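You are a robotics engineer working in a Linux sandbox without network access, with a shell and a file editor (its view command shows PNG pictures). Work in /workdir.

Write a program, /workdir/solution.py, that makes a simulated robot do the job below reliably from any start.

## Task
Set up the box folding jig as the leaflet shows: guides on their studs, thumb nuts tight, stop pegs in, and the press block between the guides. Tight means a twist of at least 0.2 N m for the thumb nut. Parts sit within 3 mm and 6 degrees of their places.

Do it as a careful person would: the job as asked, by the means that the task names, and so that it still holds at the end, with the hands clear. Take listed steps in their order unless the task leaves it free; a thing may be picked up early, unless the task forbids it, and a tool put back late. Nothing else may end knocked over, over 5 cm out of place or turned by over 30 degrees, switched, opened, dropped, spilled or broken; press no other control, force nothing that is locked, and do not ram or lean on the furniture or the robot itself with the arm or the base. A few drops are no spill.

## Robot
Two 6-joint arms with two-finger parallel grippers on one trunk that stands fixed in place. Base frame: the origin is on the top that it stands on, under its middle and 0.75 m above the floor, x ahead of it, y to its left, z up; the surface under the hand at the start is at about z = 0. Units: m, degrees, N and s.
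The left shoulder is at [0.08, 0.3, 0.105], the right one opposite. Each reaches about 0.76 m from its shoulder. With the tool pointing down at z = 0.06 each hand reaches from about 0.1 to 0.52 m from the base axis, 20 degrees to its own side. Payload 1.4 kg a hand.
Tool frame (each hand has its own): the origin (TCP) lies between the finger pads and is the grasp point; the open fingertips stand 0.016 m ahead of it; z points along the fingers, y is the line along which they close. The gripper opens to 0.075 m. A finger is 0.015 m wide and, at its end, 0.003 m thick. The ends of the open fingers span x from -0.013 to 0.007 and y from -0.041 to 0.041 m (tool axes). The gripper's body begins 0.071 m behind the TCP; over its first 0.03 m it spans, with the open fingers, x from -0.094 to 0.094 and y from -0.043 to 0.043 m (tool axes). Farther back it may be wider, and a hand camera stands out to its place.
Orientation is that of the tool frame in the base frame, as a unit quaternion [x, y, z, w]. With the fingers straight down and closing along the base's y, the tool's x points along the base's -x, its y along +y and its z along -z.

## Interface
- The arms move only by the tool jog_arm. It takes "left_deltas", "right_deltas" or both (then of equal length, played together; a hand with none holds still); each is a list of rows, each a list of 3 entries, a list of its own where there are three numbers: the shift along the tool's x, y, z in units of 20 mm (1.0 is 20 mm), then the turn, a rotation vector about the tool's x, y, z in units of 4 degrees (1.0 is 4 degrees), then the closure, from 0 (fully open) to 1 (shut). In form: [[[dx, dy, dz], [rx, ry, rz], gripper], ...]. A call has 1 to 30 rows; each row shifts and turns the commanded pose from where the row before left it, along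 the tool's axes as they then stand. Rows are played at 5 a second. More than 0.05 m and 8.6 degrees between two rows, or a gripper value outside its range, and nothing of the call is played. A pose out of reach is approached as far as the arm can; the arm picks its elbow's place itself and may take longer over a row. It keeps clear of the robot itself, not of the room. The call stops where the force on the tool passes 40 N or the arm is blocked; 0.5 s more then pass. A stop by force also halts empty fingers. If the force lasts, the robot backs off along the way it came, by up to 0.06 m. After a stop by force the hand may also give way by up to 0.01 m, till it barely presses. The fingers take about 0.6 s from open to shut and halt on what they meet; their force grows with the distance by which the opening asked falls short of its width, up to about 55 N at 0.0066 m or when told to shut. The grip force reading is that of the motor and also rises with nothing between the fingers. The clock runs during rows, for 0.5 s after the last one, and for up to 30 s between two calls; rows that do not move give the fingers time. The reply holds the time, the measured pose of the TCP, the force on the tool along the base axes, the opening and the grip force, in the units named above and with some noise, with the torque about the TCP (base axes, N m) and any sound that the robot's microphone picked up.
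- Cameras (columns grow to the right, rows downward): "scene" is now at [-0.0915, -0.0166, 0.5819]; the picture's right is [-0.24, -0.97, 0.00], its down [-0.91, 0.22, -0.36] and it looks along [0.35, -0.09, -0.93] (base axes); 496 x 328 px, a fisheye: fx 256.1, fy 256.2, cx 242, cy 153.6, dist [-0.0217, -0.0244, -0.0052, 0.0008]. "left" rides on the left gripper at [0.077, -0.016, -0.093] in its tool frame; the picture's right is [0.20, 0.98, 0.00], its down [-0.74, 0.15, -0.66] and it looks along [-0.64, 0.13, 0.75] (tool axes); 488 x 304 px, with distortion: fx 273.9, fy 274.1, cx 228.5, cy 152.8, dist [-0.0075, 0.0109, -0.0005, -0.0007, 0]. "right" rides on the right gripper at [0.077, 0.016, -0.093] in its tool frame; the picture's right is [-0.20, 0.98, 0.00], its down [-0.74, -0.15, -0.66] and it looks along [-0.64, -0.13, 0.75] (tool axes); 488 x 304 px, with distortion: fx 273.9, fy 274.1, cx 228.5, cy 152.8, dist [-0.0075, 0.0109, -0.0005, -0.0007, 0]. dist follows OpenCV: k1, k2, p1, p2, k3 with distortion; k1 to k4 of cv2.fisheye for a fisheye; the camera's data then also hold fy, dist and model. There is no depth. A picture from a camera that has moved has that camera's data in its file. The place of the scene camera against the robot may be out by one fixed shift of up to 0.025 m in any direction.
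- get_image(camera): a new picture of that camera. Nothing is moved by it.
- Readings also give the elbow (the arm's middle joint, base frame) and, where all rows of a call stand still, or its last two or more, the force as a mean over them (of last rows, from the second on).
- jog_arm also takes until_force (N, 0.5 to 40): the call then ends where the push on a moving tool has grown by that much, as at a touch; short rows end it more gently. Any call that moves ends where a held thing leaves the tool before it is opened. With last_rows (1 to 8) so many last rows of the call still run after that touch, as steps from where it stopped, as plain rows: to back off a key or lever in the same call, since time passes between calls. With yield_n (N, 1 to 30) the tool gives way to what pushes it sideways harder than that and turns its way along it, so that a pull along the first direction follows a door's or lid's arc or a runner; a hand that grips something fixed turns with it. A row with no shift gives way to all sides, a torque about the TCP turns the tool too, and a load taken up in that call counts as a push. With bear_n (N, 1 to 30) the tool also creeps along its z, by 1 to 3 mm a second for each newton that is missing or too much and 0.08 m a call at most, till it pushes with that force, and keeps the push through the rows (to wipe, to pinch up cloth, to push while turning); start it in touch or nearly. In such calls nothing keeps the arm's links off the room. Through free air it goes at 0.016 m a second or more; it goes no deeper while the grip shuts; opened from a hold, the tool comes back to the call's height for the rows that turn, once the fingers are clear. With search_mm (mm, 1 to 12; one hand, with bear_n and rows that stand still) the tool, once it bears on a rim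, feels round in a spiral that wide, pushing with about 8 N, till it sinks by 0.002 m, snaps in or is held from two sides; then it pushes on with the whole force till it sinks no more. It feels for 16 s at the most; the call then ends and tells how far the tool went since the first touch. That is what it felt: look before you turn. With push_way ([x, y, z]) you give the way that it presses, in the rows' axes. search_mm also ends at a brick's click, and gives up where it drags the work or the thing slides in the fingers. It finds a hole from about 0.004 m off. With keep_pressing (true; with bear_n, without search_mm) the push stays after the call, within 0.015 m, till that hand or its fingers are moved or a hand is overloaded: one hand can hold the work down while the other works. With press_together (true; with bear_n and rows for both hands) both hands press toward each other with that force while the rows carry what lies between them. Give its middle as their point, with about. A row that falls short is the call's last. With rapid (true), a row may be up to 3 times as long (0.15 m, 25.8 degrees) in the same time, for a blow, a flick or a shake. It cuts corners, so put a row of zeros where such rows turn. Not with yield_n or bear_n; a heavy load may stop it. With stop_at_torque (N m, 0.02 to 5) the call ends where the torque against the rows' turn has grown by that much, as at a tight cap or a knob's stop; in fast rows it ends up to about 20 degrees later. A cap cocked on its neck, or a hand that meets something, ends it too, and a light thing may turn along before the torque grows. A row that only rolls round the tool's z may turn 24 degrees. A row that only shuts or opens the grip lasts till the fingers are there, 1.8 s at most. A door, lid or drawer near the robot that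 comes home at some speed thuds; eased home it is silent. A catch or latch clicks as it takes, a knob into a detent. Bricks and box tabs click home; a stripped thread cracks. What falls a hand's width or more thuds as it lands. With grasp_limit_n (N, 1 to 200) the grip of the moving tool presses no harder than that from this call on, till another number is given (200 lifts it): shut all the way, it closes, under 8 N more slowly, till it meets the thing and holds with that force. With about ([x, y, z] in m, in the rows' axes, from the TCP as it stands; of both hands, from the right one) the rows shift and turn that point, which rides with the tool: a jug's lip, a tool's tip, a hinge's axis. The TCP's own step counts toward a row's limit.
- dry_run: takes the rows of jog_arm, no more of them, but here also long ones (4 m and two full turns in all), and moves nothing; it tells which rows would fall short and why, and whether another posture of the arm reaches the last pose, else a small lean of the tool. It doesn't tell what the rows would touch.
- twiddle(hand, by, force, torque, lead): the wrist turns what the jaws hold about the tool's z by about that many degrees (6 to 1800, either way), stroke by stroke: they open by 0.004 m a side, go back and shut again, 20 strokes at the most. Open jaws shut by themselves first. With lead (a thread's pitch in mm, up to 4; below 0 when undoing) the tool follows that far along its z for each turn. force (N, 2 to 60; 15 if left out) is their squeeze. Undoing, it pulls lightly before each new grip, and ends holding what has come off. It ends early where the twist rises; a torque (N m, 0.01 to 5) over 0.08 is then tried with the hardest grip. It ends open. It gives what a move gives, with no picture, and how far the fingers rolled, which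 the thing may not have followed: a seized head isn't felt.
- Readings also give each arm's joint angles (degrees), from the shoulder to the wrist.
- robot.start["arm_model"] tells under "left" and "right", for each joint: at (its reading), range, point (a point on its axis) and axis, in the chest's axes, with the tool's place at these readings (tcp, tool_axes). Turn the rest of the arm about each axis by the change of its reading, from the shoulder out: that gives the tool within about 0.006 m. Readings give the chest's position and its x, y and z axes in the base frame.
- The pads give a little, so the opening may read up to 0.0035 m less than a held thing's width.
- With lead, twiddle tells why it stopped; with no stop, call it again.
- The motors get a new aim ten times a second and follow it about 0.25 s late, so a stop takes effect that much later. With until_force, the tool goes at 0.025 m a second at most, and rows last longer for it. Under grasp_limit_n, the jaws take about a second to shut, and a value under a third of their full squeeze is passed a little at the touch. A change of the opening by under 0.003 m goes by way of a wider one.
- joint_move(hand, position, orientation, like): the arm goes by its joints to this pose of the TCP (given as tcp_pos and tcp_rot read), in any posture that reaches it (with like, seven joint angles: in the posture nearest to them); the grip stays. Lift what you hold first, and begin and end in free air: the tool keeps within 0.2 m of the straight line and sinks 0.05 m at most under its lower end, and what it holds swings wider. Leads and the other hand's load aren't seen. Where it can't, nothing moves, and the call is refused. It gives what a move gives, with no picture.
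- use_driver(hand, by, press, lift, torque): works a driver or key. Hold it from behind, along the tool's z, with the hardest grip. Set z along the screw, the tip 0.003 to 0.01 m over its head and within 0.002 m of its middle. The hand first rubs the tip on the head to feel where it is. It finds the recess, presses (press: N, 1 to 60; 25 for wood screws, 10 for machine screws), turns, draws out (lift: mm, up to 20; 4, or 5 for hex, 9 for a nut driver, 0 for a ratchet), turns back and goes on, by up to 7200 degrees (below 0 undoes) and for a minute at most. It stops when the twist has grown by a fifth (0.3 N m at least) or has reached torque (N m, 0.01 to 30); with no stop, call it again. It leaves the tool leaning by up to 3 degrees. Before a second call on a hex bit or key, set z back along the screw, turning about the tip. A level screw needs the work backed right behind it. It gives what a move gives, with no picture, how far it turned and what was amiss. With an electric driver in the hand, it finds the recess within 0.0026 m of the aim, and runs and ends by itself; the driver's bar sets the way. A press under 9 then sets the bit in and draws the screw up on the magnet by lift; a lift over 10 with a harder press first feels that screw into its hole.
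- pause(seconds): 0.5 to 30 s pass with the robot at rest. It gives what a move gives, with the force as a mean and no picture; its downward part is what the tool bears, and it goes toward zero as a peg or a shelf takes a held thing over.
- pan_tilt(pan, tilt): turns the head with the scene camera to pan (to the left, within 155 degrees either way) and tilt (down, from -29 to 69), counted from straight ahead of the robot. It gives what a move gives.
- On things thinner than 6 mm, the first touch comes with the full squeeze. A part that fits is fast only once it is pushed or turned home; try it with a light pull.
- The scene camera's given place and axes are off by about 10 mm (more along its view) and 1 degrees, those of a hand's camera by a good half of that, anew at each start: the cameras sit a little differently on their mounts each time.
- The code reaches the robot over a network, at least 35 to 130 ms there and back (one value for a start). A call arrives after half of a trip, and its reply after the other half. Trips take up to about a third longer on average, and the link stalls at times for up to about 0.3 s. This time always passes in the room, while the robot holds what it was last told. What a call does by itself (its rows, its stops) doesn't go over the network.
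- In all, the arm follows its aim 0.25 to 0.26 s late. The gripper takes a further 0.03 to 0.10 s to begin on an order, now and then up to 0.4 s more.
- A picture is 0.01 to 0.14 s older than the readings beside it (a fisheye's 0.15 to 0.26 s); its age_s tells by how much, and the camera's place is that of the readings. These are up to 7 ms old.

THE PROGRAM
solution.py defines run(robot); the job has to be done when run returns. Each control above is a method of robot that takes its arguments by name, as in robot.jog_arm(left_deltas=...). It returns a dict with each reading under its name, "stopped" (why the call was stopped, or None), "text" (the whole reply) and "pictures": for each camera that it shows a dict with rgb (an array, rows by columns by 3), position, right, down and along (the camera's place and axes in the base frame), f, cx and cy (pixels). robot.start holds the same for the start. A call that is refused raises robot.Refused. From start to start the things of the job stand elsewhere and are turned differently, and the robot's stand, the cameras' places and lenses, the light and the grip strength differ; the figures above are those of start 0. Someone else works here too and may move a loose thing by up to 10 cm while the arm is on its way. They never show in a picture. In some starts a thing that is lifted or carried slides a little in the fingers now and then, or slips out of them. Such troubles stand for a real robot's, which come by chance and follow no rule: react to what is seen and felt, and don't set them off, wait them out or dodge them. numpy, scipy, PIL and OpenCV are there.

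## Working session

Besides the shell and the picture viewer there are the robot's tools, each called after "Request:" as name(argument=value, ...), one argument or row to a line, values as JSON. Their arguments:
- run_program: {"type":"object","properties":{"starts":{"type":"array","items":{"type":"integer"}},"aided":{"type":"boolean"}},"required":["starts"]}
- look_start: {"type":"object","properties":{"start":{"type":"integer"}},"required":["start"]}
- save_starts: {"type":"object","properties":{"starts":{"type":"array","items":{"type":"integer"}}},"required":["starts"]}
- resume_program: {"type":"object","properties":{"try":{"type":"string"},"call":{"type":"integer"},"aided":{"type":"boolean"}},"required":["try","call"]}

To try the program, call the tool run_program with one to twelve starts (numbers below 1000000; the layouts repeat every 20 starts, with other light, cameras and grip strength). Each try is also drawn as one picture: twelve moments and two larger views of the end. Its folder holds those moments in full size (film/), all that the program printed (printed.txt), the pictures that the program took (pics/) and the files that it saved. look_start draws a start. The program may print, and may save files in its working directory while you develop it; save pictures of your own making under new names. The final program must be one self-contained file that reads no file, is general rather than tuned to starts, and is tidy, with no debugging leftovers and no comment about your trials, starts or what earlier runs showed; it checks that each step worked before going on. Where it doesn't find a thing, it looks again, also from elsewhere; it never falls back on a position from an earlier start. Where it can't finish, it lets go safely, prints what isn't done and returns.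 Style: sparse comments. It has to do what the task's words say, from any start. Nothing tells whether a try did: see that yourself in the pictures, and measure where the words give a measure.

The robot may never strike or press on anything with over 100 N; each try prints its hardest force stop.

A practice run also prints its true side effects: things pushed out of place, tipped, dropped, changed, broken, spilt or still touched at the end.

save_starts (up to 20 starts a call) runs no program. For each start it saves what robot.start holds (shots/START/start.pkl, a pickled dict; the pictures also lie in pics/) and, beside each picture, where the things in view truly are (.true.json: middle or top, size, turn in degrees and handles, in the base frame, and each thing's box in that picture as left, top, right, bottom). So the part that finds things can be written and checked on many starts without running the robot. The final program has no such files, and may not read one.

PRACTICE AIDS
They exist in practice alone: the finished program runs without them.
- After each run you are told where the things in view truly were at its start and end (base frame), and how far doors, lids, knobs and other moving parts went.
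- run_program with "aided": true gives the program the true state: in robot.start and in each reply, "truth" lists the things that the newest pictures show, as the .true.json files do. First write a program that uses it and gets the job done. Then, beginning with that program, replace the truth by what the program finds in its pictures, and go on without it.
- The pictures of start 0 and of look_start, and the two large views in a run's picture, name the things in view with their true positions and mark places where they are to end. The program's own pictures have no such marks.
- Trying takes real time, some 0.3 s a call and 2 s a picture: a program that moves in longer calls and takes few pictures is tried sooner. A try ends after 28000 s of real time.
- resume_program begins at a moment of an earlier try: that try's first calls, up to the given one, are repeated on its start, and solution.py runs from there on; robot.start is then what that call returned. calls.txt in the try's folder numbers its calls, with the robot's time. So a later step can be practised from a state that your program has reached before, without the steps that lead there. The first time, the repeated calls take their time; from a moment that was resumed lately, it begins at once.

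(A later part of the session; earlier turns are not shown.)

```bash
cd /workdir && ls -la . src && wc -l src/*.py harness.py fake.py solution.py && cat solution.py && cat harness.py
```

```text
.:
total 152
drwxr-xr-x  8 agent agent  4096 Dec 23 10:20 .
drwxr-xr-x 22 root  root   4096 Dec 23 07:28 ..
drwxr-xr-x  2 agent agent  4096 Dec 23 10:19 __pycache__
-rw-r--r--  1 agent agent   495 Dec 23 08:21 an1.py
-rw-r--r--  1 agent agent  1983 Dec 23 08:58 an2.py
-rw-r--r--  1 agent agent 33153 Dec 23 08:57 ba.pkl
-rw-r--r--  1 agent agent  5454 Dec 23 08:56 ba.py
-rw-r--r--  1 agent agent  2924 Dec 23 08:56 ba2.py
-rw-r--r--  1 agent agent  2470 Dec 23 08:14 dev0.py
-rw-r--r--  1 agent agent  7261 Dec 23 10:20 fake.py
-rw-r--r--  1 agent agent  8010 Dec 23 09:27 fing.pkl
-rw-r--r--  1 agent agent  5006 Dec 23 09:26 fing.py
-rw-r--r--  1 agent agent  3910 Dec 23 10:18 harness.py
-rw-r--r--  1 agent agent  2399 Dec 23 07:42 kin.py
-rw-r--r--  1 agent agent   780 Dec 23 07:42 mont.py
-rw-r--r--  1 agent agent   865 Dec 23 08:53 off.py
drwxr-xr-x  2 agent agent  4096 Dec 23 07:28 pics
-rw-r--r--  1 agent agent  1017 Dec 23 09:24 plot.py
drwxr-xr-x 14 agent agent  4096 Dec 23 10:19 runs
drwxr-xr-x 22 agent agent  4096 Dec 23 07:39 shots
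-rw-r--r--  1 agent agent   360 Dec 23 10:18 solution.py
drwxr-xr-x  3 agent agent  4096 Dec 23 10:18 src
drwxr-xr-x  3 agent agent  4096 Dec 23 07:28 start0
-rw-r--r--  1 agent agent   679 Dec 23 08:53 t1.py
-rw-r--r--  1 agent agent   749 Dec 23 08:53 t2.py
-rw-r--r--  1 agent agent  1712 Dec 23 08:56 t3.py

src:
total 76
drwxr-xr-x 3 agent agent  4096 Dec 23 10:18 .
drwxr-xr-x 8 agent agent  4096 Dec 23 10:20 ..
drwxr-xr-x 2 agent agent  4096 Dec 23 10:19 __pycache__
-rw-r--r-- 1 agent agent  3876 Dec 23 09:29 a_geom.py
-rw-r--r-- 1 agent agent  4964 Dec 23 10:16 b_shapes.py
-rw-r--r-- 1 agent agent 15699 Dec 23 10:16 c_vision.py
-rw-r--r-- 1 agent agent 10732 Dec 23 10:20 d_arm.py
-rw-r--r-- 1 agent agent  3972 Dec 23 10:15 e_plan.py
-rw-r--r-- 1 agent agent  8827 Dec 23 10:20 f_eyes.py
-rw-r--r-- 1 agent agent  8184 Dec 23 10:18 g_job.py
  133 src/a_geom.py
   95 src/b_shapes.py
  315 src/c_vision.py
  201 src/d_arm.py
   93 src/e_plan.py
  172 src/f_eyes.py
  173 src/g_job.py
   67 harness.py
   92 fake.py
    8 solution.py
 1349 total
import sys; sys.path.insert(0,'/workdir')
from harness import *
def body(j):
    j.start(); j.calibrate(j.left); snap(j,'cal')
    for c,s in (('blue','near'),('blue','far'),('yellow','left'),('yellow','right')):
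        j.mount_guide(c,s); snap(j,s)
    j.travel(j.left,j.parking(j.left)); j.calibrate(j.right); snap(j,'calr')
def run(robot): dev(robot,body)
"""Development wrapper: logs, overlays and snapshots."""
import sys, pickle, time, os, traceback
sys.path.insert(0,'/workdir/src')
import g_job
from g_job import *
np.set_printoptions(suppress=True,linewidth=220,precision=2)
S=type('S',(),dict(n=0,t=0.,pics=0,REC=[],truth=None,save=True))
def fmt(a):
    if isinstance(a,np.ndarray) and a.shape==(6,) and np.abs(a[:3]).max()<0.2: return str(a*np.repeat([1000,57.3],3))
    if isinstance(a,(float,np.floating)): return '%.4g'%a
    return str(a)
def log(*a): print('[%d %.0fs]'%(S.n,S.t),*map(fmt,a),flush=True)
for m in list(sys.modules.values()):
    if getattr(m,'__file__',None) and '/workdir/src' in m.__file__: m.log=log
class Proxy:
    def __init__(s,r): s.r=r; s.start=r.start; s.Refused=r.Refused
    def __getattr__(s,name):
        def f(**k):
            S.n+=1
            out=getattr(s.r,name)(**k); S.t=out.get('time_s',S.t); S.REC.append((name,k,out))
            if out.get('truth'): S.truth=out['truth']
            extra=[l for l in out.get('text','').split('\n') if not l.startswith(('time_s','left_','right_','chest','head pan','left joints','right joints'))]
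            if name!='get_image' and (extra or out.get('stopped')): log('TEXT',name,out.get('stopped'),extra)
            return out
        return f
def overlay(job,view,bodies,tag):
    raw=[o for n,k,o in S.REC if n=='get_image'][-1]['pictures']; raw=list(raw.values())[0]['rgb']
    im=cv2.resize(np.ascontiguousarray(raw[:,:,::-1]),None,fx=1.5,fy=1.5,interpolation=cv2.INTER_CUBIC)
    bodies=[b for b in bodies if sees(view,b)]
    for b in bodies:
        for p in visible_outline(view,b,bodies,3.0)[1]: cv2.circle(im,tuple(np.round(((p+0.5)*1.5-0.5)*16).astype(int)),7,(255,0,255),-1,cv2.LINE_AA,4)
    cv2.putText(im,'%d %s'%(S.n,tag),(4,18),0,0.6,(255,0,255),2)
    cv2.imwrite('v%04d.jpg'%S.n,im,[1,90])
_look=Bench.look; _survey=Bench.survey
def look(s,arm,*a,**k):
    before=arm.pose(); pk=pickle.dumps(state(s)); r=_look(s,arm,*a,**k); S.LOOK.append((S.n,arm.side,pk,a,{x:y for x,y in k.items() if x!='unsure'},arm.q.copy(),s.view.T.copy()))
    log('  look',arm.side,offset(arm.pose(),before),' '.join('%s %d/%d'%(b.name.replace(' guide','').replace('thumb ',''),t[1],t[0]) for b,t in s.tally.items() if t[0]>5),*['LOST '+p.name for p in s.parts if not p.found])
    if S.save: overlay(s,s.view,s.known()+arm.hand()[:2],arm.side)
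    return r
def survey(s,*a,**k):
    v=_survey(s,*a,**k); log('survey',[(p.name[:6],np.round(p.centre[:2]*1000).tolist()) if p.found else 'LOST '+p.name for p in s.parts if not p.placed])
    if S.save: overlay(s,v,s.known(),'scene')
    return v
S.LOOK=[]
Bench.look=look; Bench.survey=survey
def state(job):
    return dict(n=S.n,scene=job.scene_base,parts=[{k:v for k,v in p.__dict__.items() if k!='shape'} for p in job.parts],
        arms=[{k:(job.parts.index(v) if k=='held' and v else v) for k,v in a.__dict__.items() if k!='call'} for a in job.arms],
        more={k:v for k,v in job.__dict__.items() if k not in('robot','arms','parts','left','right','view','tally','scene_base')})
def restore(job,st):
    job.scene_base=st['scene']; S.n=st['n']; job.arms=[]; job.__dict__.update(st['more'])
    for p,d in zip(job.parts,st['parts']): p.__dict__.update(d)
    for d in st['arms']:
        a=Arm.__new__(Arm); a.__dict__.update(d); a.call=job.call
        if a.held is not None: a.held=job.parts[a.held]
        job.arms.append(a)
    job.left,job.right=job.arms
def snap(job,tag):
    pickle.dump(state(job),open('snap_%04d.pkl'%S.n,'wb')); log('SNAP',tag)
def dev(robot,body,resume=None):
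    job=Job(Proxy(robot)); t=time.time()
    try:
        if resume: restore(job,pickle.load(open(resume,'rb')))
        body(job)
    except Exception: traceback.print_exc(file=sys.stdout)
    log('END real %.0f cpu %.0f'%(time.time()-t,time.process_time()))
    pickle.dump((dict(robot.start),S.REC,S.LOOK),open('rec.pkl','wb'))
```

```bash
cd /workdir && cat src/a_geom.py src/b_shapes.py src/c_vision.py
```

```text
import cv2
import numpy as np
from scipy.linalg import block_diag
from scipy.spatial import ConvexHull
from scipy.spatial.transform import Rotation

MM = 0.001
DEG = np.pi / 180
X, Y, Z = np.eye(3)
DOWN = np.diag([-1.0, 1.0, -1.0])


# ---------------------------------------------------------------- geometry

def rot(v):
    return cv2.Rodrigues(np.asarray(v, float))[0]


def rotvec(R):
    return Rotation.from_matrix(R).as_rotvec()


def frame(R=np.eye(3), p=(0, 0, 0)):
    T = np.eye(4)
    T[:3, :3], T[:3, 3] = R, p
    return T


def flat(x, y, z, yaw=0.0):
    return frame(rot(Z * yaw), (x, y, z))


def inv(T):
    return frame(T[:3, :3].T, -T[:3, :3].T @ T[:3, 3])


def apply(T, points):
    return np.asarray(points, float) @ T[:3, :3].T + T[:3, 3]


def moved(T, d):
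    """Shift by d[:3] and turn by d[3:] about the frame's origin, along the outer axes."""
    return frame(rot(d[3:]) @ T[:3, :3], T[:3, 3] + d[:3])


def offset(A, B):
    """The d with moved(B, d) == A."""
    return np.r_[A[:3, 3] - B[:3, 3], rotvec(A[:3, :3] @ B[:3, :3].T)]


def shifted(T, v):
    return frame(T[:3, :3], T[:3, 3] + v)


def heading(T):
    return np.arctan2(T[1, 0], T[0, 0])


def wrap(a, period=2 * np.pi):
    return (a + period / 2) % period - period / 2


def norm(v):
    return np.linalg.norm(v, axis=-1)


def unit(v):
    return v / (norm(v)[..., None] + 1e-12)


def angle(a, b):
    return np.arccos(np.clip(a @ b, -1, 1))


def skew(v):
    return np.cross(np.eye(3), v)


def spread(*sigmas):
    """A pose's covariance from deviations in mm (three) and degrees (three)."""
    return np.diag(np.multiply(sigmas, np.repeat([MM, DEG], 3)) ** 2)


def carried(arm):
    """How a small motion of a frame moves another that is fixed to it at the distance arm."""
    return np.block([[np.eye(3), -skew(arm)], [np.zeros((3, 3)), np.eye(3)]])


class Piece:
    """A convex solid, given by its corners in mm."""

    def __init__(self, corners, colour=None):
        self.points = np.asarray(corners, float) * MM
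        self.colour = colour
        hull = ConvexHull(self.points)
        self.facets = hull.equations
        self.planes = self.facets[np.unique(np.round(self.facets, 6), axis=0, return_index=True)[1]]
        self.edges = np.array([(*np.delete(s, k), f, g) for f, s in enumerate(hull.simplices)
                               for k, g in enumerate(hull.neighbors[f])
                               if f < g and self.facets[f, :3] @ self.facets[g, :3] < 1 - 1e-8])
        self.centre = (self.points.min(0) + self.points.max(0)) / 2
        self.radius = norm(self.points - self.centre).max()

    def hit(self, origin, rays):
        """Distance along each ray to the solid, inf where it misses."""
        out = np.full(len(rays), np.inf)
        to = self.centre - origin
        near = np.flatnonzero(to @ to - (rays @ to) ** 2 < self.radius ** 2)
        if len(near):
            rate = rays[near] @ self.planes[:, :3].T
            rate[np.abs(rate) < 1e-12] = 1e-12
            t = -(self.planes[:, :3] @ origin + self.planes[:, 3]) / rate
            enter = np.where(rate < 0, t, 0).max(1)
            leave = np.where(rate > 0, t, np.inf).min(1)
            out[near] = np.where(enter < leave, enter, np.inf)
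        return out

    def gap(self, points):
        """A lower bound of the points' distance from the solid; negative inside."""
        return (points @ self.planes[:, :3].T + self.planes[:, 3]).max(1)


def box(x0, x1, y0, y1, z0, z1):
    return [(x, y, z) for x in (x0, x1) for y in (y0, y1) for z in (z0, z1)]


def lathe(profile, x=0.0, y=0.0, sides=20):
    a = np.arange(sides) * 2 * np.pi / sides
    return np.vstack([np.c_[x + r * np.cos(a), y + r * np.sin(a), np.full(sides, z)] for r, z in profile])


def extrude(profile, width):
    return [(x, y, z) for y in (-width / 2, width / 2) for x, z in profile]
from a_geom import *  # build: drop


# ---------------------------------------------------------------- the things
# The world frame lies on the table under the middle of the plate, x away from the robot.

BOARD_TOP, PLATE_TOP, STUD_TOP, FOOT = 8 * MM, 20 * MM, 41 * MM, 8 * MM
STUDS = {"near": (-114.5, 0, np.pi), "far": (114.5, 0, 0.0),
         "left": (0, 123.5, np.pi / 2), "right": (0, -123.5, -np.pi / 2)}
PEG_HOLES = {"near left": (-96, 105), "far right": (96, -105)}
HOLDER = (-130, -100, -312, -208)


class Shape:
    """Convex pieces, rims of holes, the period of the turn about z and the ways to lie at rest."""

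    def __init__(self, colour, pieces, rims=(), period=2 * np.pi, rests=()):
        self.colour, self.pieces, self.rims, self.period = colour, pieces, rims, period
        self.points = np.vstack([piece.points for piece in pieces])
        self.centre = (self.points.min(0) + self.points.max(0)) / 2
        self.radius = norm(self.points - self.centre).max()
        self.rests = [np.eye(3), *rests]
        edges = [piece.points[piece.edges[:, :2]] for piece in pieces]
        skin = np.vstack([np.linspace(a, b, int(norm(b - a) / (3 * MM)) + 2) for a, b in np.vstack(edges)])
        self.skin = skin[np.unique(np.round(skin / (2.5 * MM)), axis=0, return_index=True)[1]]


class Body:
    def __init__(self, shape, T=np.eye(4), name=""):
        self.shape, self.T, self.name = shape, T, name
        self.found = self.placed = self.rough = False

    @property
    def centre(self):
        return apply(self.T, self.shape.centre)


def ring(x, y, z, r):
    return lathe([(r, z)], x, y, 16) * MM, 1


def guide(colour, width):
    """Its origin lies under the stud's hole, its wall toward -x."""
    foot = extrude([(-51, 0), (15.6, 0), (15.6, 8.5), (-51, 8.5)], width - 0.02)
    wall = extrude([(-52, 0), (-38.4, 0), (-38.4, 44.2), (-44.3, 44.2), (-52, 24.2)], width)
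    return Shape(colour, [Piece(foot, colour), Piece(wall, colour)], [ring(0, 0, 8.5, 3.6), ring(-23.9, 0, 8.5, 3.5)],
                 rests=[rot(X * np.pi / 2), rot(-X * np.pi / 2), rot(-Y * np.pi / 2)])


def finger(side):
    """In the tool frame, with the jaws shut."""
    levels = [(12.9, 12.3, 6.4, 6.9, -5.4, -0.3, 2.65), (-14.1, -14.1, 6.4, 7.2, -28.4, 0.5, 7.16),
              (-50, -50, 8.4, 7, -61, 2.95, 22.4), (-71, -71, 9, 7, -70, 4.7, 26)]
    cuts = np.array([[(a, inner, z), (b, outer, z), (c, inner, back), (c, outer, back)]
                     for z, back, a, b, c, inner, outer in levels]) * (1, side, 1)
    return Shape("dark", [Piece(np.vstack(cuts[k:k + 2]), "dark" if k < 2 else None) for k in range(3)])


GUIDES = {"blue": guide("blue", 57.5), "yellow": guide("yellow", 41.6)}
NUT = Shape("yellow", [Piece(lathe([(12.8, 5.5), (12.8, 16.5)], sides=24), "yellow"),
                       Piece(lathe([(8, 0), (8, 5.6)], sides=12))], [ring(0, 0, 16.5, 3.27)], period=0)
PEG = Shape("red", [Piece(lathe([(8, 0.4), (8, 24.3), (5.3, 32)]), "red"),
                    Piece(lathe([(3, -9), (4, -7), (4, 0.5)], sides=10))], period=0, rests=[rot(Y * np.pi / 2)])
BLOCK = Shape("wood", [Piece(box(-58.2, 58.2, -67.8, 67.8, 0, 12.1), "wood"), Piece(lathe([(11, 12), (11, 50)])),
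                       Piece(lathe([(11, 48), (18, 55), (18, 60.3), (14, 66)]), "wood")], period=np.pi)
FINGERS = {side: finger(side) for side in (1, -1)}
HAND = Shape("dark", [Piece(box(-94, 15, -52, 52, -130, -71))])
CAMERA = Shape("dark", [Piece(box(-17, 17, -17, 17, -28, 5))])

BOARD = Body(Shape("grey", [Piece(box(-160, 160, -370, 370, 0, 8), "grey")]), name="board")
PLATE = Body(Shape("steel", [Piece(box(-134.5, 134.5, -143.5, 143.5, 8, 20))],
                   [ring(x, y, 20, 4.5) for x, y in PEG_HOLES.values()]), name="plate")
MAT = Body(Shape("green", [Piece(box(-60.1, 60.1, -69.1, 69.1, 20.2, 20.4), "green")]), name="mat")
PINS = Body(Shape("steel", [Piece(lathe([(3, 20), (3, top)], x - back * np.cos(a), y - back * np.sin(a), 8))
                            for x, y, a in STUDS.values() for back, top in ((0, 41), (24, 32))]), name="studs")
RACK = Body(Shape("white", [Piece(box(*HOLDER, 8, 20))]), name="peg holder")
TABLE = Body(Shape("table", [Piece(box(-300, 300, -500, 500, -20, 0))]), name="table")
LEAFLET = Body(Shape("paper", [Piece(extrude([(160, 0), (353, 265), (353, 0)], 420))]), name="leaflet")
FIXED = [BOARD, PLATE, MAT, PINS, RACK]


def ground(x, y):
    """The height of the fixed surface at a place."""
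    x, y = x / MM, y / MM
    if (abs(x) < 134.5 and abs(y) < 143.5) or (HOLDER[0] < x < HOLDER[1] and HOLDER[2] < y < HOLDER[3]):
        return PLATE_TOP
    return BOARD_TOP if abs(x) < 160 and abs(y) < 370 else 0.0


def resting(shape, R, x, y):
    """The pose of a thing turned by R that rests with its middle at x, y."""
    T = frame(R, np.r_[x, y, 0] - R @ shape.centre)
    plugged = shape is PEG and R[2, 2] > 0.9
    T[2, 3] = ground(x, y) - (0 if plugged else (shape.points @ R[2]).min())
    return T
from b_shapes import *  # build: drop


# ---------------------------------------------------------------- pictures

def ramp(v, low, high):
    return np.clip((v - low) / (high - low), 0, 1).astype(np.float32)


class View:
    """One picture with its lens, its colour maps and the camera's pose T."""

    def __init__(self, picture):
        self.f = np.array([picture["f"], picture.get("fy", picture["f"])])
        self.c = np.array([picture["cx"], picture["cy"]])
        self.dist = np.array(picture.get("dist", np.zeros(5)), float)
        self.fisheye = picture.get("model") == "fisheye"
        axes = np.c_[picture["right"], picture["down"], picture["along"]]
        self.T = frame(Rotation.from_matrix(axes).as_matrix(), picture["position"])
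        light = cv2.GaussianBlur((picture["rgb"].astype(np.float32) / 255) ** 2.2, (0, 0), 0.7)
        rgb = 255 * light ** (1 / 2.2)
        self.size = np.array(rgb.shape[1::-1])
        few = rgb[::3, ::3].reshape(-1, 3)
        few = few[(np.ptp(few, axis=1) < 0.25 * few.max(1)) & (few.max(1) > 70) & (few.max(1) < 245)]
        if len(few) > 300:
            grey = np.median(few / few.mean(1, keepdims=True), axis=0)
            rgb = rgb / grey.astype(np.float32)
        self.rgb, self.light = rgb, light
        r, g, b = np.moveaxis(rgb, 2, 0)
        total = r + g + b + 20
        warm = (np.minimum(r, g) - b) / total
        redness = (r - g) / total
        self.maps = {
            "green": ramp((g - r) / total, 0.05, 0.11) * ramp((g - b) / total, -0.01, 0.02),
            "blue": ramp((b - r) / total, 0.1, 0.2) * ramp((b - g) / total, 0.03, 0.08),
            "yellow": ramp(warm + ramp(total, 500, 650) * 0.12, 0.14, 0.2) * ramp(redness, 0.26, 0.2),
            "red": ramp(redness, 0.18, 0.28) * ramp(warm, 0.14, 0.09),
            "wood": ramp((r - b) / total, 0.08, 0.14) * ramp(warm, 0.24, 0.19) * ramp(redness, 0.24, 0.18),
            "grey": ramp(np.ptp(rgb, axis=2) / total, 0.12, 0.06) * ramp(total, 120, 180),
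            "dark": ramp(rgb.max(2), 110, 80) * ramp(np.ptp(rgb, axis=2), 26, 14),
        }

    def lens(self, p):
        """Camera coordinates to pixels."""
        k = self.dist
        if self.fisheye:
            r = np.hypot(p[:, 0], p[:, 1]) + 1e-12
            a = np.arctan2(r, p[:, 2])
            bent = a * (1 + k[0] * a ** 2 + k[1] * a ** 4 + k[2] * a ** 6 + k[3] * a ** 8)
            return p[:, :2] * (np.where(a < 1.35, bent, a) / r)[:, None] * self.f + self.c
        x, y = (p[:, :2] / np.maximum(p[:, 2:], 0.005)).T
        r2 = np.minimum(x * x + y * y, 2.0)
        s = 1 + r2 * (k[0] + r2 * (k[1] + r2 * k[4]))
        near = r2 < 2.0
        u = x * s + near * (2 * k[2] * x * y + k[3] * (r2 + 2 * x * x))
        v = y * s + near * (2 * k[3] * x * y + k[2] * (r2 + 2 * y * y))
        return np.c_[u, v] * self.f + self.c

    def project(self, points):
        return self.lens(apply(inv(self.T), np.atleast_2d(points)))

    def rays(self, pixels):
        """Unit rays through the pixels, in the base frame."""
        pixels = np.atleast_2d(pixels)
        m = (pixels - self.c) / self.f
        for _ in range(7 if self.fisheye else 3):
            r = norm(m)[:, None] + 1e-12
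            d = np.c_[m * np.sin(r) / r, np.cos(r)] if self.fisheye else np.c_[m, np.ones(len(m))]
            m = m + (pixels - self.lens(d)) / self.f
        return unit(d) @ self.T[:3, :3].T

    def on_plane(self, pixels, z):
        rays = self.rays(pixels)
        return self.T[:3, 3] + rays * ((z - self.T[2, 3]) / np.minimum(rays[:, 2], -1e-3))[:, None]

    def inside(self, pixels, border=0):
        return np.all((pixels >= border) & (pixels <= self.size - 1 - border), axis=-1)

    def sample(self, image, pixels):
        grid = np.ascontiguousarray(pixels.reshape(len(pixels), -1, 2), np.float32)
        out = cv2.remap(image, grid, None, cv2.INTER_LINEAR, borderMode=cv2.BORDER_REPLICATE)
        return out.reshape(pixels.shape[:-1] + image.shape[2:])


def cast(view, bodies, pixels):
    """For each pixel the index of the nearest body (-1: none) and its distance."""
    rays = view.rays(pixels)
    depth = np.full(len(rays), np.inf)
    index = np.full(len(rays), -1)
    for i, body in enumerate(bodies):
        eye = apply(inv(body.T), view.T[:3, 3])
        local = rays @ body.T[:3, :3]
        for piece in body.shape.pieces:
            t = piece.hit(eye, local)
            index[t < depth] = i
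            depth = np.minimum(depth, t)
    return index, depth


def outline(view, body, spacing):
    """Samples along a body's contours and the rims of its holes.

    Gives the points (body frame), pixels, outward normals in the picture and a rim flag.
    """
    eye = apply(inv(body.T), view.T[:3, 3])
    to_camera = inv(view.T) @ body.T
    starts, ends, inner, rim = [], [], [], []
    for piece in body.shape.pieces:
        if piece.colour:
            front = piece.facets[:, :3] @ eye + piece.facets[:, 3] > 0
            e = piece.edges[front[piece.edges[:, 2]] != front[piece.edges[:, 3]]]
            starts.append(piece.points[e[:, 0]])
            ends.append(piece.points[e[:, 1]])
            inner.append(np.tile(piece.points.mean(0), (len(e), 1)))
            rim += [False] * len(e)
    for ring, side in body.shape.rims:
        centre = ring.mean(0)
        if side * unit(eye - centre)[2] > 0.35:
            starts.append(ring)
            ends.append(np.roll(ring, 1, 0))
            inner.append(2 * ring - centre)
            rim += [True] * len(ring)
    if not rim:
        return np.zeros((0, 3)), np.zeros((0, 2)), np.zeros((0, 2)), np.zeros(0, bool)
    a, b, inner, rim = np.vstack(starts), np.vstack(ends), np.vstack(inner), np.array(rim)
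    reach = np.maximum(np.minimum(norm(a - eye), norm(b - eye)), 0.06)
    length = np.r_[0, np.cumsum(np.minimum(norm(np.cross(a - eye, b - eye)) / reach ** 2, 3) * view.f[0])]
    s = np.arange(spacing / 2, length[-1], spacing)
    i = np.searchsorted(length, s) - 1
    points = a[i] + (b - a)[i] * ((s - length[i]) / (length[i + 1] - length[i]))[:, None]
    seen = apply(to_camera, points)
    pixels = view.lens(seen)
    along = unit(view.lens(apply(to_camera, points + 1e-4 * unit(b - a)[i])) - pixels)
    normals = np.c_[along[:, 1], -along[:, 0]]
    inward = view.lens(apply(to_camera, points + 1e-4 * unit(inner[i] - points))) - pixels
    normals *= -np.sign((normals * inward).sum(1))[:, None]
    keep = (seen[:, 2] > 0.02) & view.inside(pixels, 4)
    return points[keep], pixels[keep], normals[keep], rim[i][keep]


def visible_outline(view, body, bodies, spacing=3.0):
    """The outline's samples that nothing hides and that stand out from their background."""
    points, pixels, normals, rim = outline(view, body, spacing)
    if not len(points):
        return points, pixels, normals, rim
    steps = np.array([-3.0, -0.7, 0.7, 3.5])
    probes = pixels[:, None] + normals[:, None] * steps[:, None]
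    index, depth = (v.reshape(-1, 4) for v in cast(view, bodies, probes.reshape(-1, 2)))
    own = index == bodies.index(body)
    colours = np.array([b.shape.colour for b in bodies] + [""])[index]
    distance = norm(apply(body.T, points) - view.T[:3, 3])
    clean = own[:, 0] & own[:, 1] & (depth[:, 1] > distance - 0.02) & (depth[:, 2:].min(1) > distance - 0.01)
    alike = (colours[:, 2:] == body.shape.colour).any(1)
    keep = clean & np.where(rim, own.all(1) & (depth[:, 1] > distance - 0.003), ~alike)
    return points[keep], pixels[keep], normals[keep], rim[keep]


def find_edges(view, colour, pixels, normals, rim, reach):
    """How far along its normal each sample's edge lies in the picture; nan where none is seen."""
    rows = np.arange(len(pixels))
    tangents = np.c_[-normals[:, 1], normals[:, 0]]

    def profile(image, at):
        centre = pixels[:, None] + normals[:, None] * at[..., None]
        return sum(view.sample(image, centre + k * tangents[:, None]) for k in (-1, 0, 1)) / 3

    shift, ok = np.zeros(len(pixels)), np.ones(len(pixels), bool)
    if colour in view.maps:
        at = np.arange(-reach - 3, reach + 3.1)
        member = profile(view.maps[colour], at[None])
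        score = (member[:, :-6] + member[:, 1:-5] - member[:, 5:-1] - member[:, 6:]) / 2
        sharp = score + 0.3 * (member[:, 2:-4] - member[:, 4:-2])
        best = np.argmax(sharp - 0.35 * np.abs(at[3:-3]) / reach, axis=1)
        shift = np.where(rim, 0, at[3:-3][best])
        ok = np.where(rim, reach <= 4, score[rows, best] > 0.5)
        width = 2.0
    else:
        width = float(reach)
    at = np.arange(-width - 1, width + 1.1, 0.5)
    rgb = profile(view.light, shift[:, None] + at)
    if colour in view.maps:
        contrast = unit(rgb[:, :2].mean(1) - rgb[:, -2:].mean(1))
        level = (rgb * contrast[:, None]).sum(2)
    else:
        level = -rgb.sum(2) / np.sqrt(3)
    slope = (level[:, :-2] - level[:, 2:]) / (norm(rgb).mean(1, keepdims=True) + 0.02)
    k = np.argmax(slope[:, 1:-1], axis=1) + 1
    left, mid, right = slope[rows, k - 1], slope[rows, k], slope[rows, k + 1]
    ok &= (mid > 0.05) & (mid >= left) & (mid >= right)
    peak = at[k + 1] + 0.25 * (right - left) / np.maximum(2 * mid - left - right, 1e-6)
    return np.where(ok, shift + peak, np.nan)


def sees(view, body):
    p = apply(inv(view.T), body.centre)
    reach = norm(p)
    return reach < body.shape.radius or angle(p / reach, Z) < 0.9 + 0.4 * view.fisheye + body.shape.radius / reach


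def edge_samples(view, body, bodies, reach):
    """Outline points in the world, the pixel gradient of each and how far off its edge is seen."""
    points, pixels, normals, rim = visible_outline(view, body, bodies, 3.0 if reach < 5 else 6.0)
    if not len(points):
        return points, points, np.zeros(0)
    miss = find_edges(view, body.shape.colour, pixels, normals, rim, reach)
    if body is BOARD:
        beyond = pixels + normals * (np.nan_to_num(miss) + 4)[:, None]
        shaded = (points[:, 2] < BOARD_TOP - MM) & (not view.fisheye)
        miss[(view.sample(view.maps["wood"], beyond) < 0.5) | (points[:, 0] > 0.155) | shaded] = np.nan
    world = apply(body.T, points)
    seen = apply(inv(view.T), world)
    gradient = np.stack([((view.lens(seen + 1e-5 * e) - pixels) * normals).sum(1) / 1e-5 for e in np.eye(3)], 1)
    return world, gradient @ view.T[:3, :3].T, miss


def fit(view, doubt, used, bodies, loose=None, riding=(), reaches=(12, 8, 5, 3, 3)):
    """Moves the camera and the loose bodies until the outlines of the used bodies lie on the picture's edges.

    doubt and the values of loose are covariances of poses; riding bodies move with the camera.
    Gives the covariances afterwards and, for each body, the counts of samples and of those that fit.
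    """
    loose = loose or {}
    slot = {body: slice(6 * k + 6, 6 * k + 12) for k, body in enumerate(loose)}
    prior = np.linalg.inv(block_diag(doubt, *loose.values()))
    bodies = [body for body in bodies if sees(view, body)]
    total = np.zeros(len(prior))
    for reach in reaches:
        rows, misses, owners, tally = [np.zeros((0, len(prior)))], [np.zeros(0)], [], {}
        for body in used:
            if body in bodies:
                world, gradient, miss = edge_samples(view, body, bodies, reach)
                J = np.zeros((len(miss), len(prior)))
                if body not in riding:
                    J[:, :6] = -np.c_[gradient, np.cross(world - view.T[:3, 3], gradient)]
                if body in slot:
                    J[:, slot[body]] = np.c_[gradient, np.cross(world - body.T[:3, 3], gradient)]
                ok = np.isfinite(miss)
                rows.append(J[ok])
                misses.append(miss[ok])
                owners += [body] * ok.sum()
                tally[body] = [len(miss), 0]
        J, miss = np.vstack(rows), np.concatenate(misses)
        step = np.zeros(len(prior))
        for scale in (0.7, 0.35, 0.25, 0.25):
            weight = (1 + ((miss - J @ step) / (reach * scale)) ** 2) ** -2 / (0.25 * reach) ** 2
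            H = J.T @ (J * weight[:, None]) + prior
            step = np.linalg.solve(H, J.T @ (weight * miss) - prior @ total)
        total += step
        before, view.T = view.T, moved(view.T, step[:6])
        for body in loose:
            body.T = moved(body.T, step[slot[body]])
        for body in riding:
            body.T = view.T @ inv(before) @ body.T
    for body, good in zip(owners, np.abs(miss - J @ step) < 1.0):
        tally[body][1] += good
    cov = np.linalg.inv(H)
    return {view: cov[:6, :6], **{body: cov[k, k] for body, k in slot.items()}}, tally


def paint(view, bodies, grow=0):
    """The bodies' silhouette; without grow only their coloured pieces."""
    mask = np.zeros(view.size[::-1], np.uint8)
    for body in bodies:
        for piece in body.shape.pieces:
            seen = apply(inv(view.T) @ body.T, piece.points)
            if (grow or piece.colour) and seen[:, 2].min() > 0.005:
                corners = np.clip(view.lens(seen), -2000, 2000) * 16
                cv2.fillConvexPoly(mask, cv2.convexHull(corners.astype(np.int32)), 1, shift=4)
    return cv2.dilate(mask, np.ones((2 * grow + 1,) * 2, np.uint8))


def colour_share(view, body, bodies):
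    """How many pixels of a body should be in sight, and which share of them has its colour."""
    rows, columns = np.nonzero(cv2.erode(paint(view, [body]), np.ones((3, 3), np.uint8)))
    stride = len(rows) // 300 + 1
    rows, columns = rows[::stride], columns[::stride]
    if not len(rows):
        return 0, 0.0
    own = cast(view, bodies, np.c_[columns, rows].astype(float))[0] == bodies.index(body)
    return own.sum() * stride, view.maps[body.shape.colour][rows, columns][own].sum() / max(own.sum(), 1)


def slide(view, body, evidence, reach):
    """The best sum of evidence under the body's silhouette within reach, its area and its shift in pixels."""
    mask = paint(view, [body])
    x, y, w, h = cv2.boundingRect(mask)
    if not w:
        return -1.0, 1, np.zeros(2)
    padded = cv2.copyMakeBorder(evidence, reach, reach, reach, reach, cv2.BORDER_CONSTANT, value=0)
    window = padded[y:y + h + 2 * reach, x:x + w + 2 * reach]
    scores = cv2.matchTemplate(window, mask[y:y + h, x:x + w].astype(np.float32), cv2.TM_CCORR)
    _, best, _, at = cv2.minMaxLoc(scores)
    return best, int(mask.sum()), np.array(at, float) - reach


def search(view, shape, evidence, tumbled=False):
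    """Poses of a shape that cover blobs of the evidence, the best first, each with score and area."""
    blobs = cv2.morphologyEx((evidence > 0.3).astype(np.uint8), cv2.MORPH_OPEN, np.ones((2, 2), np.uint8))
    _, _, stats, centres = cv2.connectedComponentsWithStats(blobs)
    results = []
    for k in 1 + np.argsort(-stats[1:, 4])[:8]:
        spot = view.on_plane(centres[k], BOARD_TOP + shape.centre[2])[0]
        probe = Body(shape, resting(shape, np.eye(3), *spot[:2]))
        if not 0.2 < stats[k, 4] / max(paint(view, [probe]).sum(), 1) < 6:
            continue
        for n, rest in enumerate(shape.rests if tumbled else shape.rests[:1]):
            period = 2 * np.pi if n else shape.period
            for yaw in np.arange(0, period + 1e-6, 15 * DEG)[:-1] if period else [0.0]:
                place, R = spot, rot(Z * yaw) @ rest
                for reach in (int(stats[k, 2:4].max()) // 2 + 3, 4):
                    probe.T = resting(shape, R, *place[:2])
                    score, area, shift = slide(view, probe, evidence, reach)
                    place = view.on_plane(view.project(probe.centre) + shift, probe.centre[2])[0]
                results.append((score, area, resting(shape, R, *place[:2])))
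    return sorted(results, key=lambda result: -result[0])
```

```bash
cd /workdir && cat src/d_arm.py src/e_plan.py
```

```text
from c_vision import *  # build: drop


# ---------------------------------------------------------------- the arms

class Chain:
    """An arm's kinematics in the base frame, for one set of joint angles or many."""

    def __init__(self, model, chest):
        self.real = [i for i, axis in enumerate(model["axis"]) if np.any(axis)]
        self.rest = np.radians(model["at"])[self.real]
        self.limits = np.radians(model["range"])[self.real]
        self.points = np.array(model["point"])[self.real] + chest
        self.axes = unit(np.array(model["axis"])[self.real])
        self.home = frame(Rotation.from_matrix(np.transpose(model["tool_axes"])).as_matrix(), model["tcp"] + chest)
        self.twists = np.zeros((6, 4, 4))
        for twist, axis, point in zip(self.twists, self.axes, self.points):
            twist[:3, :3], twist[:3, 3] = skew(axis), np.cross(point, axis)

    def forward(self, q):
        """The tool's pose and its Jacobian."""
        a = (q - self.rest)[..., None, None]
        steps = np.eye(4) + np.sin(a) * self.twists + (1 - np.cos(a)) * (self.twists @ self.twists)
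        for j in range(1, 6):
            steps[..., j, :, :] = steps[..., j - 1, :, :] @ steps[..., j, :, :]
        T = steps[..., 5, :, :] @ self.home
        axes = (steps[..., :3, :3] @ self.axes[..., None])[..., 0]
        points = (steps[..., :3, :3] @ self.points[..., None])[..., 0] + steps[..., :3, 3]
        return T, np.swapaxes(np.concatenate([np.cross(axes, T[..., None, :3, 3] - points), axes], -1), -1, -2)

    def inverse(self, goal, q=None):
        """Joint angles for a pose, and whether they reach it; the limits are not looked at."""
        if q is None:
            wrist = goal[..., :3, 3] - 0.04 * goal[..., :3, 0] - 0.18 * goal[..., :3, 2] - self.points[0]
            azimuth = np.arctan2(wrist[..., 1], wrist[..., 0])
            yaw = np.arctan2(-goal[..., 0, 1] - goal[..., 1, 0], goal[..., 1, 1] - goal[..., 0, 0])
            q = np.tile(self.rest, goal.shape[:-2] + (1,))
            q[..., 0], q[..., 5] = azimuth * self.axes[0, 2], wrap(yaw - azimuth) * self.axes[5, 2]
        weight = np.repeat([1.0, 0.2], 3)
        for _ in range(20):
            T, J = self.forward(q)
            turn = np.cross(T[..., :3, :3], goal[..., :3, :3], axis=-2).sum(-1) / 2
            miss = np.concatenate([goal[..., :3, 3] - T[..., :3, 3], turn], -1) * weight
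            if norm(miss).max() < 1e-6:
                break
            Jt = np.swapaxes(J, -1, -2) * weight
            step = np.linalg.solve(Jt @ np.swapaxes(Jt, -1, -2) + 1e-6 * np.eye(6), Jt @ miss[..., None])[..., 0]
            q = q + step / np.maximum(np.abs(step).max(-1, keepdims=True) / 0.4, 1)
        return q, norm(miss) < 1e-4


SPAN = 0.075
ROW = 0.2
PLAY = spread(0.8, 0.8, 0.6, 0.2, 0.2, 0.2)


class Arm:
    """An arm whose true pose is learnt from its camera and whose joint friction is led by the command."""

    def __init__(self, call, side, start, base):
        self.call, self.side, self.base = call, side, base
        self.chain = Chain(start["arm_model"][side], np.array(start["chest position"]))
        self.offsets, self.nudge = np.zeros(6), np.zeros(6)
        self.cov = block_diag(spread(20, 20, 8, 0.7, 0.7, 2), np.diag(np.radians([2, 2, 2, 3.5, 3, 3]) ** 2), PLAY)
        self.lead = np.radians([[0.45, 1.4, 1.1, 1.35, 1.2, 0.9], [-0.45, -1.9, -1.1, -1.45, -1.2, -0.85]])
        self.held = self.grip = self.command = None
        self.anchored = False
        self.closure = 0.0
        self.q = self.chain.rest
        self.note(start)
        self.mount = inv(self.reading) @ View(start["pictures"][side]).T
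        self.mount_cov = spread(7, 4, 7, 0.4, 0.4, 0.4)

    def note(self, reply):
        side, before = self.side, self.q
        self.reading = frame(Rotation.from_quat(reply[side + "_tcp_rot"]).as_matrix(), reply[side + "_tcp_pos"])
        self.q = self.chain.inverse(self.reading, np.radians(reply[side + "_joint angles"])[self.chain.real])[0]
        self.width = reply[side + "_width"]
        self.force, self.torque = np.array(reply[side + "_wrist_force"]), np.array(reply[side + "_torque"])
        keep = np.exp(-np.abs(self.q - before).sum() / (25 * DEG))
        self.nudge *= keep
        self.cov[12:] *= keep
        self.cov[:, 12:] *= keep
        self.cov[12:, 12:] += (1 - keep ** 2) * PLAY

    def pose(self, q=None):
        """The tool's pose in the world."""
        T = self.base @ self.chain.forward((self.q if q is None else q) + self.offsets)[0]
        T[..., :3, :3] = rot(self.nudge[3:]) @ T[..., :3, :3]
        T[..., :3, 3] += self.nudge[:3]
        return T

    def jacobian(self, point):
        """How the joints move a point that rides with the tool."""
        J = np.kron(np.eye(2), self.base[:3, :3]) @ self.chain.forward(self.q + self.offsets)[1]
        return carried(point - self.pose()[:3, 3]) @ J

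    def solve(self, T, seed=None):
        """Joint angles for tool poses in the world, and their distance from the limits (below 0: out of reach)."""
        T = np.array(T)
        T[..., :3, :3] = rot(-self.nudge[3:]) @ T[..., :3, :3]
        T[..., :3, 3] -= self.nudge[:3]
        q, reached = self.chain.inverse(inv(self.base) @ T, None if seed is None else seed + self.offsets)
        q = q - self.offsets
        room = np.minimum(q - self.chain.limits[:, 0], self.chain.limits[:, 1] - q).min(-1) - 2.2 * DEG
        return q, np.where(reached, room, -1.0)

    def camera(self):
        """The camera's pose and its Jacobian with respect to the learnt errors."""
        tool = self.pose()
        T = tool @ self.mount
        eye = T[:3, 3]
        return T, np.hstack([carried(eye - self.base[:3, 3]), self.jacobian(eye), carried(eye - tool[:3, 3])])

    def learn(self, seen, cov):
        """Takes in the camera's pose, and its covariance, as fitted to a picture."""
        for last in (False, True):
            T, J = self.camera()
            prior = J @ self.cov @ J.T
            gain = self.cov @ J.T @ np.linalg.inv(prior)
            step = gain @ offset(seen, T)
            self.base = moved(self.base, step[:6])
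            self.offsets += step[6:12]
            self.nudge += step[12:]
            if last:
                self.cov = self.cov - gain @ (prior - cov) @ gain.T

    def hand(self, T=None, width=None):
        T = self.pose() if T is None else T
        half = (self.width if width is None else width) / 2
        fingers = [Body(FINGERS[side], T @ flat(0, side * half, 0)) for side in (1, -1)]
        return fingers + [Body(HAND, T), Body(CAMERA, T @ self.mount)]

    def anchor(self):
        """Makes the commanded pose known again; in free air only."""
        low, high = self.chain.limits.T
        T = self.chain.forward(np.clip(self.q + self.lead.mean(0), low + 0.01, high - 0.01))[0]
        self.call("joint_move", hand=self.side, position=T[:3, 3].tolist(),
                  orientation=Rotation.from_matrix(T[:3, :3]).as_quat().tolist())
        self.command, self.anchored = T, True

    def play(self, aims, closures, **options):
        """Sends joint aims as rows. Gives why they were cut short, if they were."""
        low, high = self.chain.limits.T
        stretch = 3 if options.get("rapid") else 1
        rows, command = [], self.command
        for T, closure in zip(self.chain.forward(np.clip(aims, low + 0.003, high - 0.003))[0], closures):
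            d, start = offset(T, command), command
            count = int(max(norm(d[:3]) / 0.049, norm(d[3:]) / (8.5 * DEG)) / stretch) + 1
            for k in range(1, count + 1):
                after = T if k == count else moved(start, d * k / count)
                step, command = inv(command) @ after, after
                rows.append([(step[:3, 3] / 0.02).tolist(), (rotvec(step[:3, :3]) / (4 * DEG)).tolist(), closure])
        self.command = command
        for k in range(0, len(rows), 30):
            reply = self.call("jog_arm", **{self.side + "_deltas": rows[k:k + 30]}, **options)
            self.closure = rows[k:k + 30][-1][2]
            if reply["stopped"] or "out of reach" in reply["text"]:
                self.command, self.anchored = self.reading, False
                return reply["stopped"] or "out of reach"
        return None

    def follow(self, path, speed=0.2, turn=40 * DEG, width=None, free=True, **options):
        """Runs through joint angles, each joint's aim ahead by its friction, and eases off at the end."""
        path = np.vstack([self.q, path])
        poses = self.chain.forward(path)[0]
        steps = np.array([offset(b, a) for a, b in zip(poses, poses[1:])])
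        times = np.r_[0, np.cumsum(np.maximum(norm(steps[:, :3]) / speed, norm(steps[:, 3:]) / turn) + 1e-6)]
        count = int(times[-1] / ROW + 0.5) + 2
        pace = np.r_[0.0, 0.5, np.ones(count - 2), 0.4]
        samples = np.transpose([np.interp(np.cumsum(pace) / pace.sum() * times[-1], times, q) for q in path.T])
        aims, slack, way, run = [], self.q.copy(), np.zeros(6), np.zeros(6)
        for q in samples[1:]:
            going = np.abs(q - slack) > 0.06 * DEG
            run = np.where(going, np.where(np.sign(q - slack) == way, run, 0) + np.abs(q - slack), run)
            way, slack = np.where(going, np.sign(q - slack), way), np.where(going, q, slack)
            lead = np.choose((1 - way).astype(int), [self.lead[0], self.lead.mean(0), self.lead[1]])
            aims += [samples[0] + lead] * (not aims) + [q + lead]
        aims += [aims[-1]] + [path[-1] + self.lead.mean(0)] * free
        closure = self.closure if width is None else float(np.clip(1 - width / SPAN, 0, 1))
        stopped = self.play(np.array(aims), [closure] * len(aims), **options)
        if free and not stopped:
            miss = np.clip(path[-1] - self.q, -0.8 * DEG, 0.8 * DEG)
            gain = 0.35 * np.clip(run / (0.6 * DEG), 0, 1) * (np.abs(path[-1] - self.q) < 2.5 * DEG)
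            self.lead += miss * gain * np.array([way > 0, way < 0])
        return stopped

    def line(self, goal, start=None):
        """Joint angles along the straight way to a pose, as far as they are in reach."""
        q = self.q if start is None else start
        T = self.pose(q)
        d = offset(goal, T)
        count = int(max(norm(d[:3]) / (8 * MM), norm(d[3:]) / (6 * DEG))) + 1
        path, room = self.solve([moved(T, d * k / count) for k in range(1, count + 1)], q)
        return np.vstack([q, path[:np.argmax(np.r_[room, -1] < -1.5 * DEG)]])

    def jaws(self, width, rows=3):
        """Moves the fingers alone."""
        row = [[0.0] * 3, [0.0] * 3, float(np.clip(1 - width / SPAN, 0, 1))]
        self.closure = row[2]
        self.call("jog_arm", **{self.side + "_deltas": [row] * rows})
from d_arm import *  # build: drop


# ---------------------------------------------------------------- planning

class Grip:
    """A way to hold a thing: the tool's pose in its frame, its width there and the opening around it."""

    def __init__(self, point, yaw, tilt, width, opening, cost=0.0):
        self.T = frame(rot(Z * yaw) @ rot(-Y * tilt * DEG) @ DOWN, np.multiply(point, MM))
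        self.width, self.opening = width * MM, opening * MM
        self.cost = cost + (tilt / 20) ** 2


def grips(shape):
    tilts = (0, 6, -6, 12, -12, 18, -18, 24, -24, 30)

    def over(x, tip, tilt, yaw=0.0):
        """The TCP that puts the middle of the fingertips at x and their lower corner at the height tip."""
        a = tilt * DEG
        back = -9 * np.sin(a)
        return x + back * np.cos(yaw), back * np.sin(yaw), tip + 12.7 * np.cos(a) + 6 * abs(np.sin(a))

    if shape is NUT:
        return [Grip(over(0, 4.5, t), 0, t, 26, 42) for t in tilts]
    if shape is PEG:
        return [Grip(over(0, 9, t), 0, t, 16, 34) for t in tilts]
    if shape is BLOCK:
        return [Grip(over(0, 44, t), 0, t, 36, 60) for t in tilts]
    return [Grip(over(-45.2, 12.5, t, yaw), yaw, t, 14, 29) for yaw in (np.pi / 2, -np.pi / 2) for t in tilts]


def spins(shape):
    step = shape.period or 15 * DEG
    return np.array([flat(0, 0, 0, a) for a in np.arange(0, 2 * np.pi - 1e-6, step)])


def clearance(movers, bodies, enough=0.02):
    """The least distance between two sets of bodies, up to enough."""
    least = enough
    for a in movers:
        for b in bodies:
            if norm(a.centre - b.centre) < a.shape.radius + b.shape.radius + least:
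                for one, other in ((a, b), (b, a)):
                    T = inv(other.T) @ one.T
                    middle = apply(T, one.shape.centre)
                    near = [piece for piece in other.shape.pieces
                            if piece.gap(middle[None])[0] < one.shape.radius + least]
                    if near and one.shape.radius < 0.15:
                        points = apply(T, one.shape.skin)
                        least = min(least, *(piece.gap(points).min() for piece in near))
    return least


def stance(arm, poses, opening, rise, obstacles, part, extra=0.0):
    """Of some tool poses the one that is best to reach from rise above: its cost and index, or None."""
    raised = poses.copy()
    raised[:, 2, 3] += rise
    q, room = arm.solve(poses)
    room = np.minimum(room, arm.solve(raised, q)[1])
    costs = np.maximum(1 - room / (8 * DEG), 0) ** 2 + 0.3 * (q[:, 5] / 2) ** 2 + extra
    best = None
    for k in np.argsort(costs):
        if best and costs[k] >= best[0]:
            break
        if room[k] > 0.7 * DEG:
            hand = arm.hand(poses[k], opening)
            gap = min(clearance(hand, obstacles), clearance(arm.hand(raised[k], opening), obstacles))
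            if gap > 1.5 * MM and clearance(hand[2:], [part]) > 3 * MM:
                cost = costs[k] + 2 * max(1 - gap / (8 * MM), 0) ** 2
                best = min(best or (cost, k), (cost, k))
    return best


def route(arm, goal, width, obstacles, margin=10 * MM):
    """Joint angles from here to the goal, swung up at the shoulder just enough to pass over everything."""
    def movers(q):
        T = arm.pose(q)
        return arm.hand(T, width) + ([Body(arm.held.shape, T @ arm.grip)] if arm.held else [])

    def lifted(q, height):
        for _ in range(40):
            if min(apply(body.T, body.shape.points)[:, 2].min() for body in movers(q)) >= height:
                break
            q = q - DEG * np.eye(6)[1]
        return q

    count = int(np.abs((goal - arm.q) * (1, 1, 1, 0.5, 0.5, 0.3)).max() / (2.5 * DEG)) + 2
    for height in np.arange(20, 111, 10) * MM:
        path = [lifted(q, height) for q in np.linspace(arm.q, goal, count)]
        if all(clearance(movers(q), obstacles, margin) >= margin for q in path):
            break
    return np.array(path + [goal])
```

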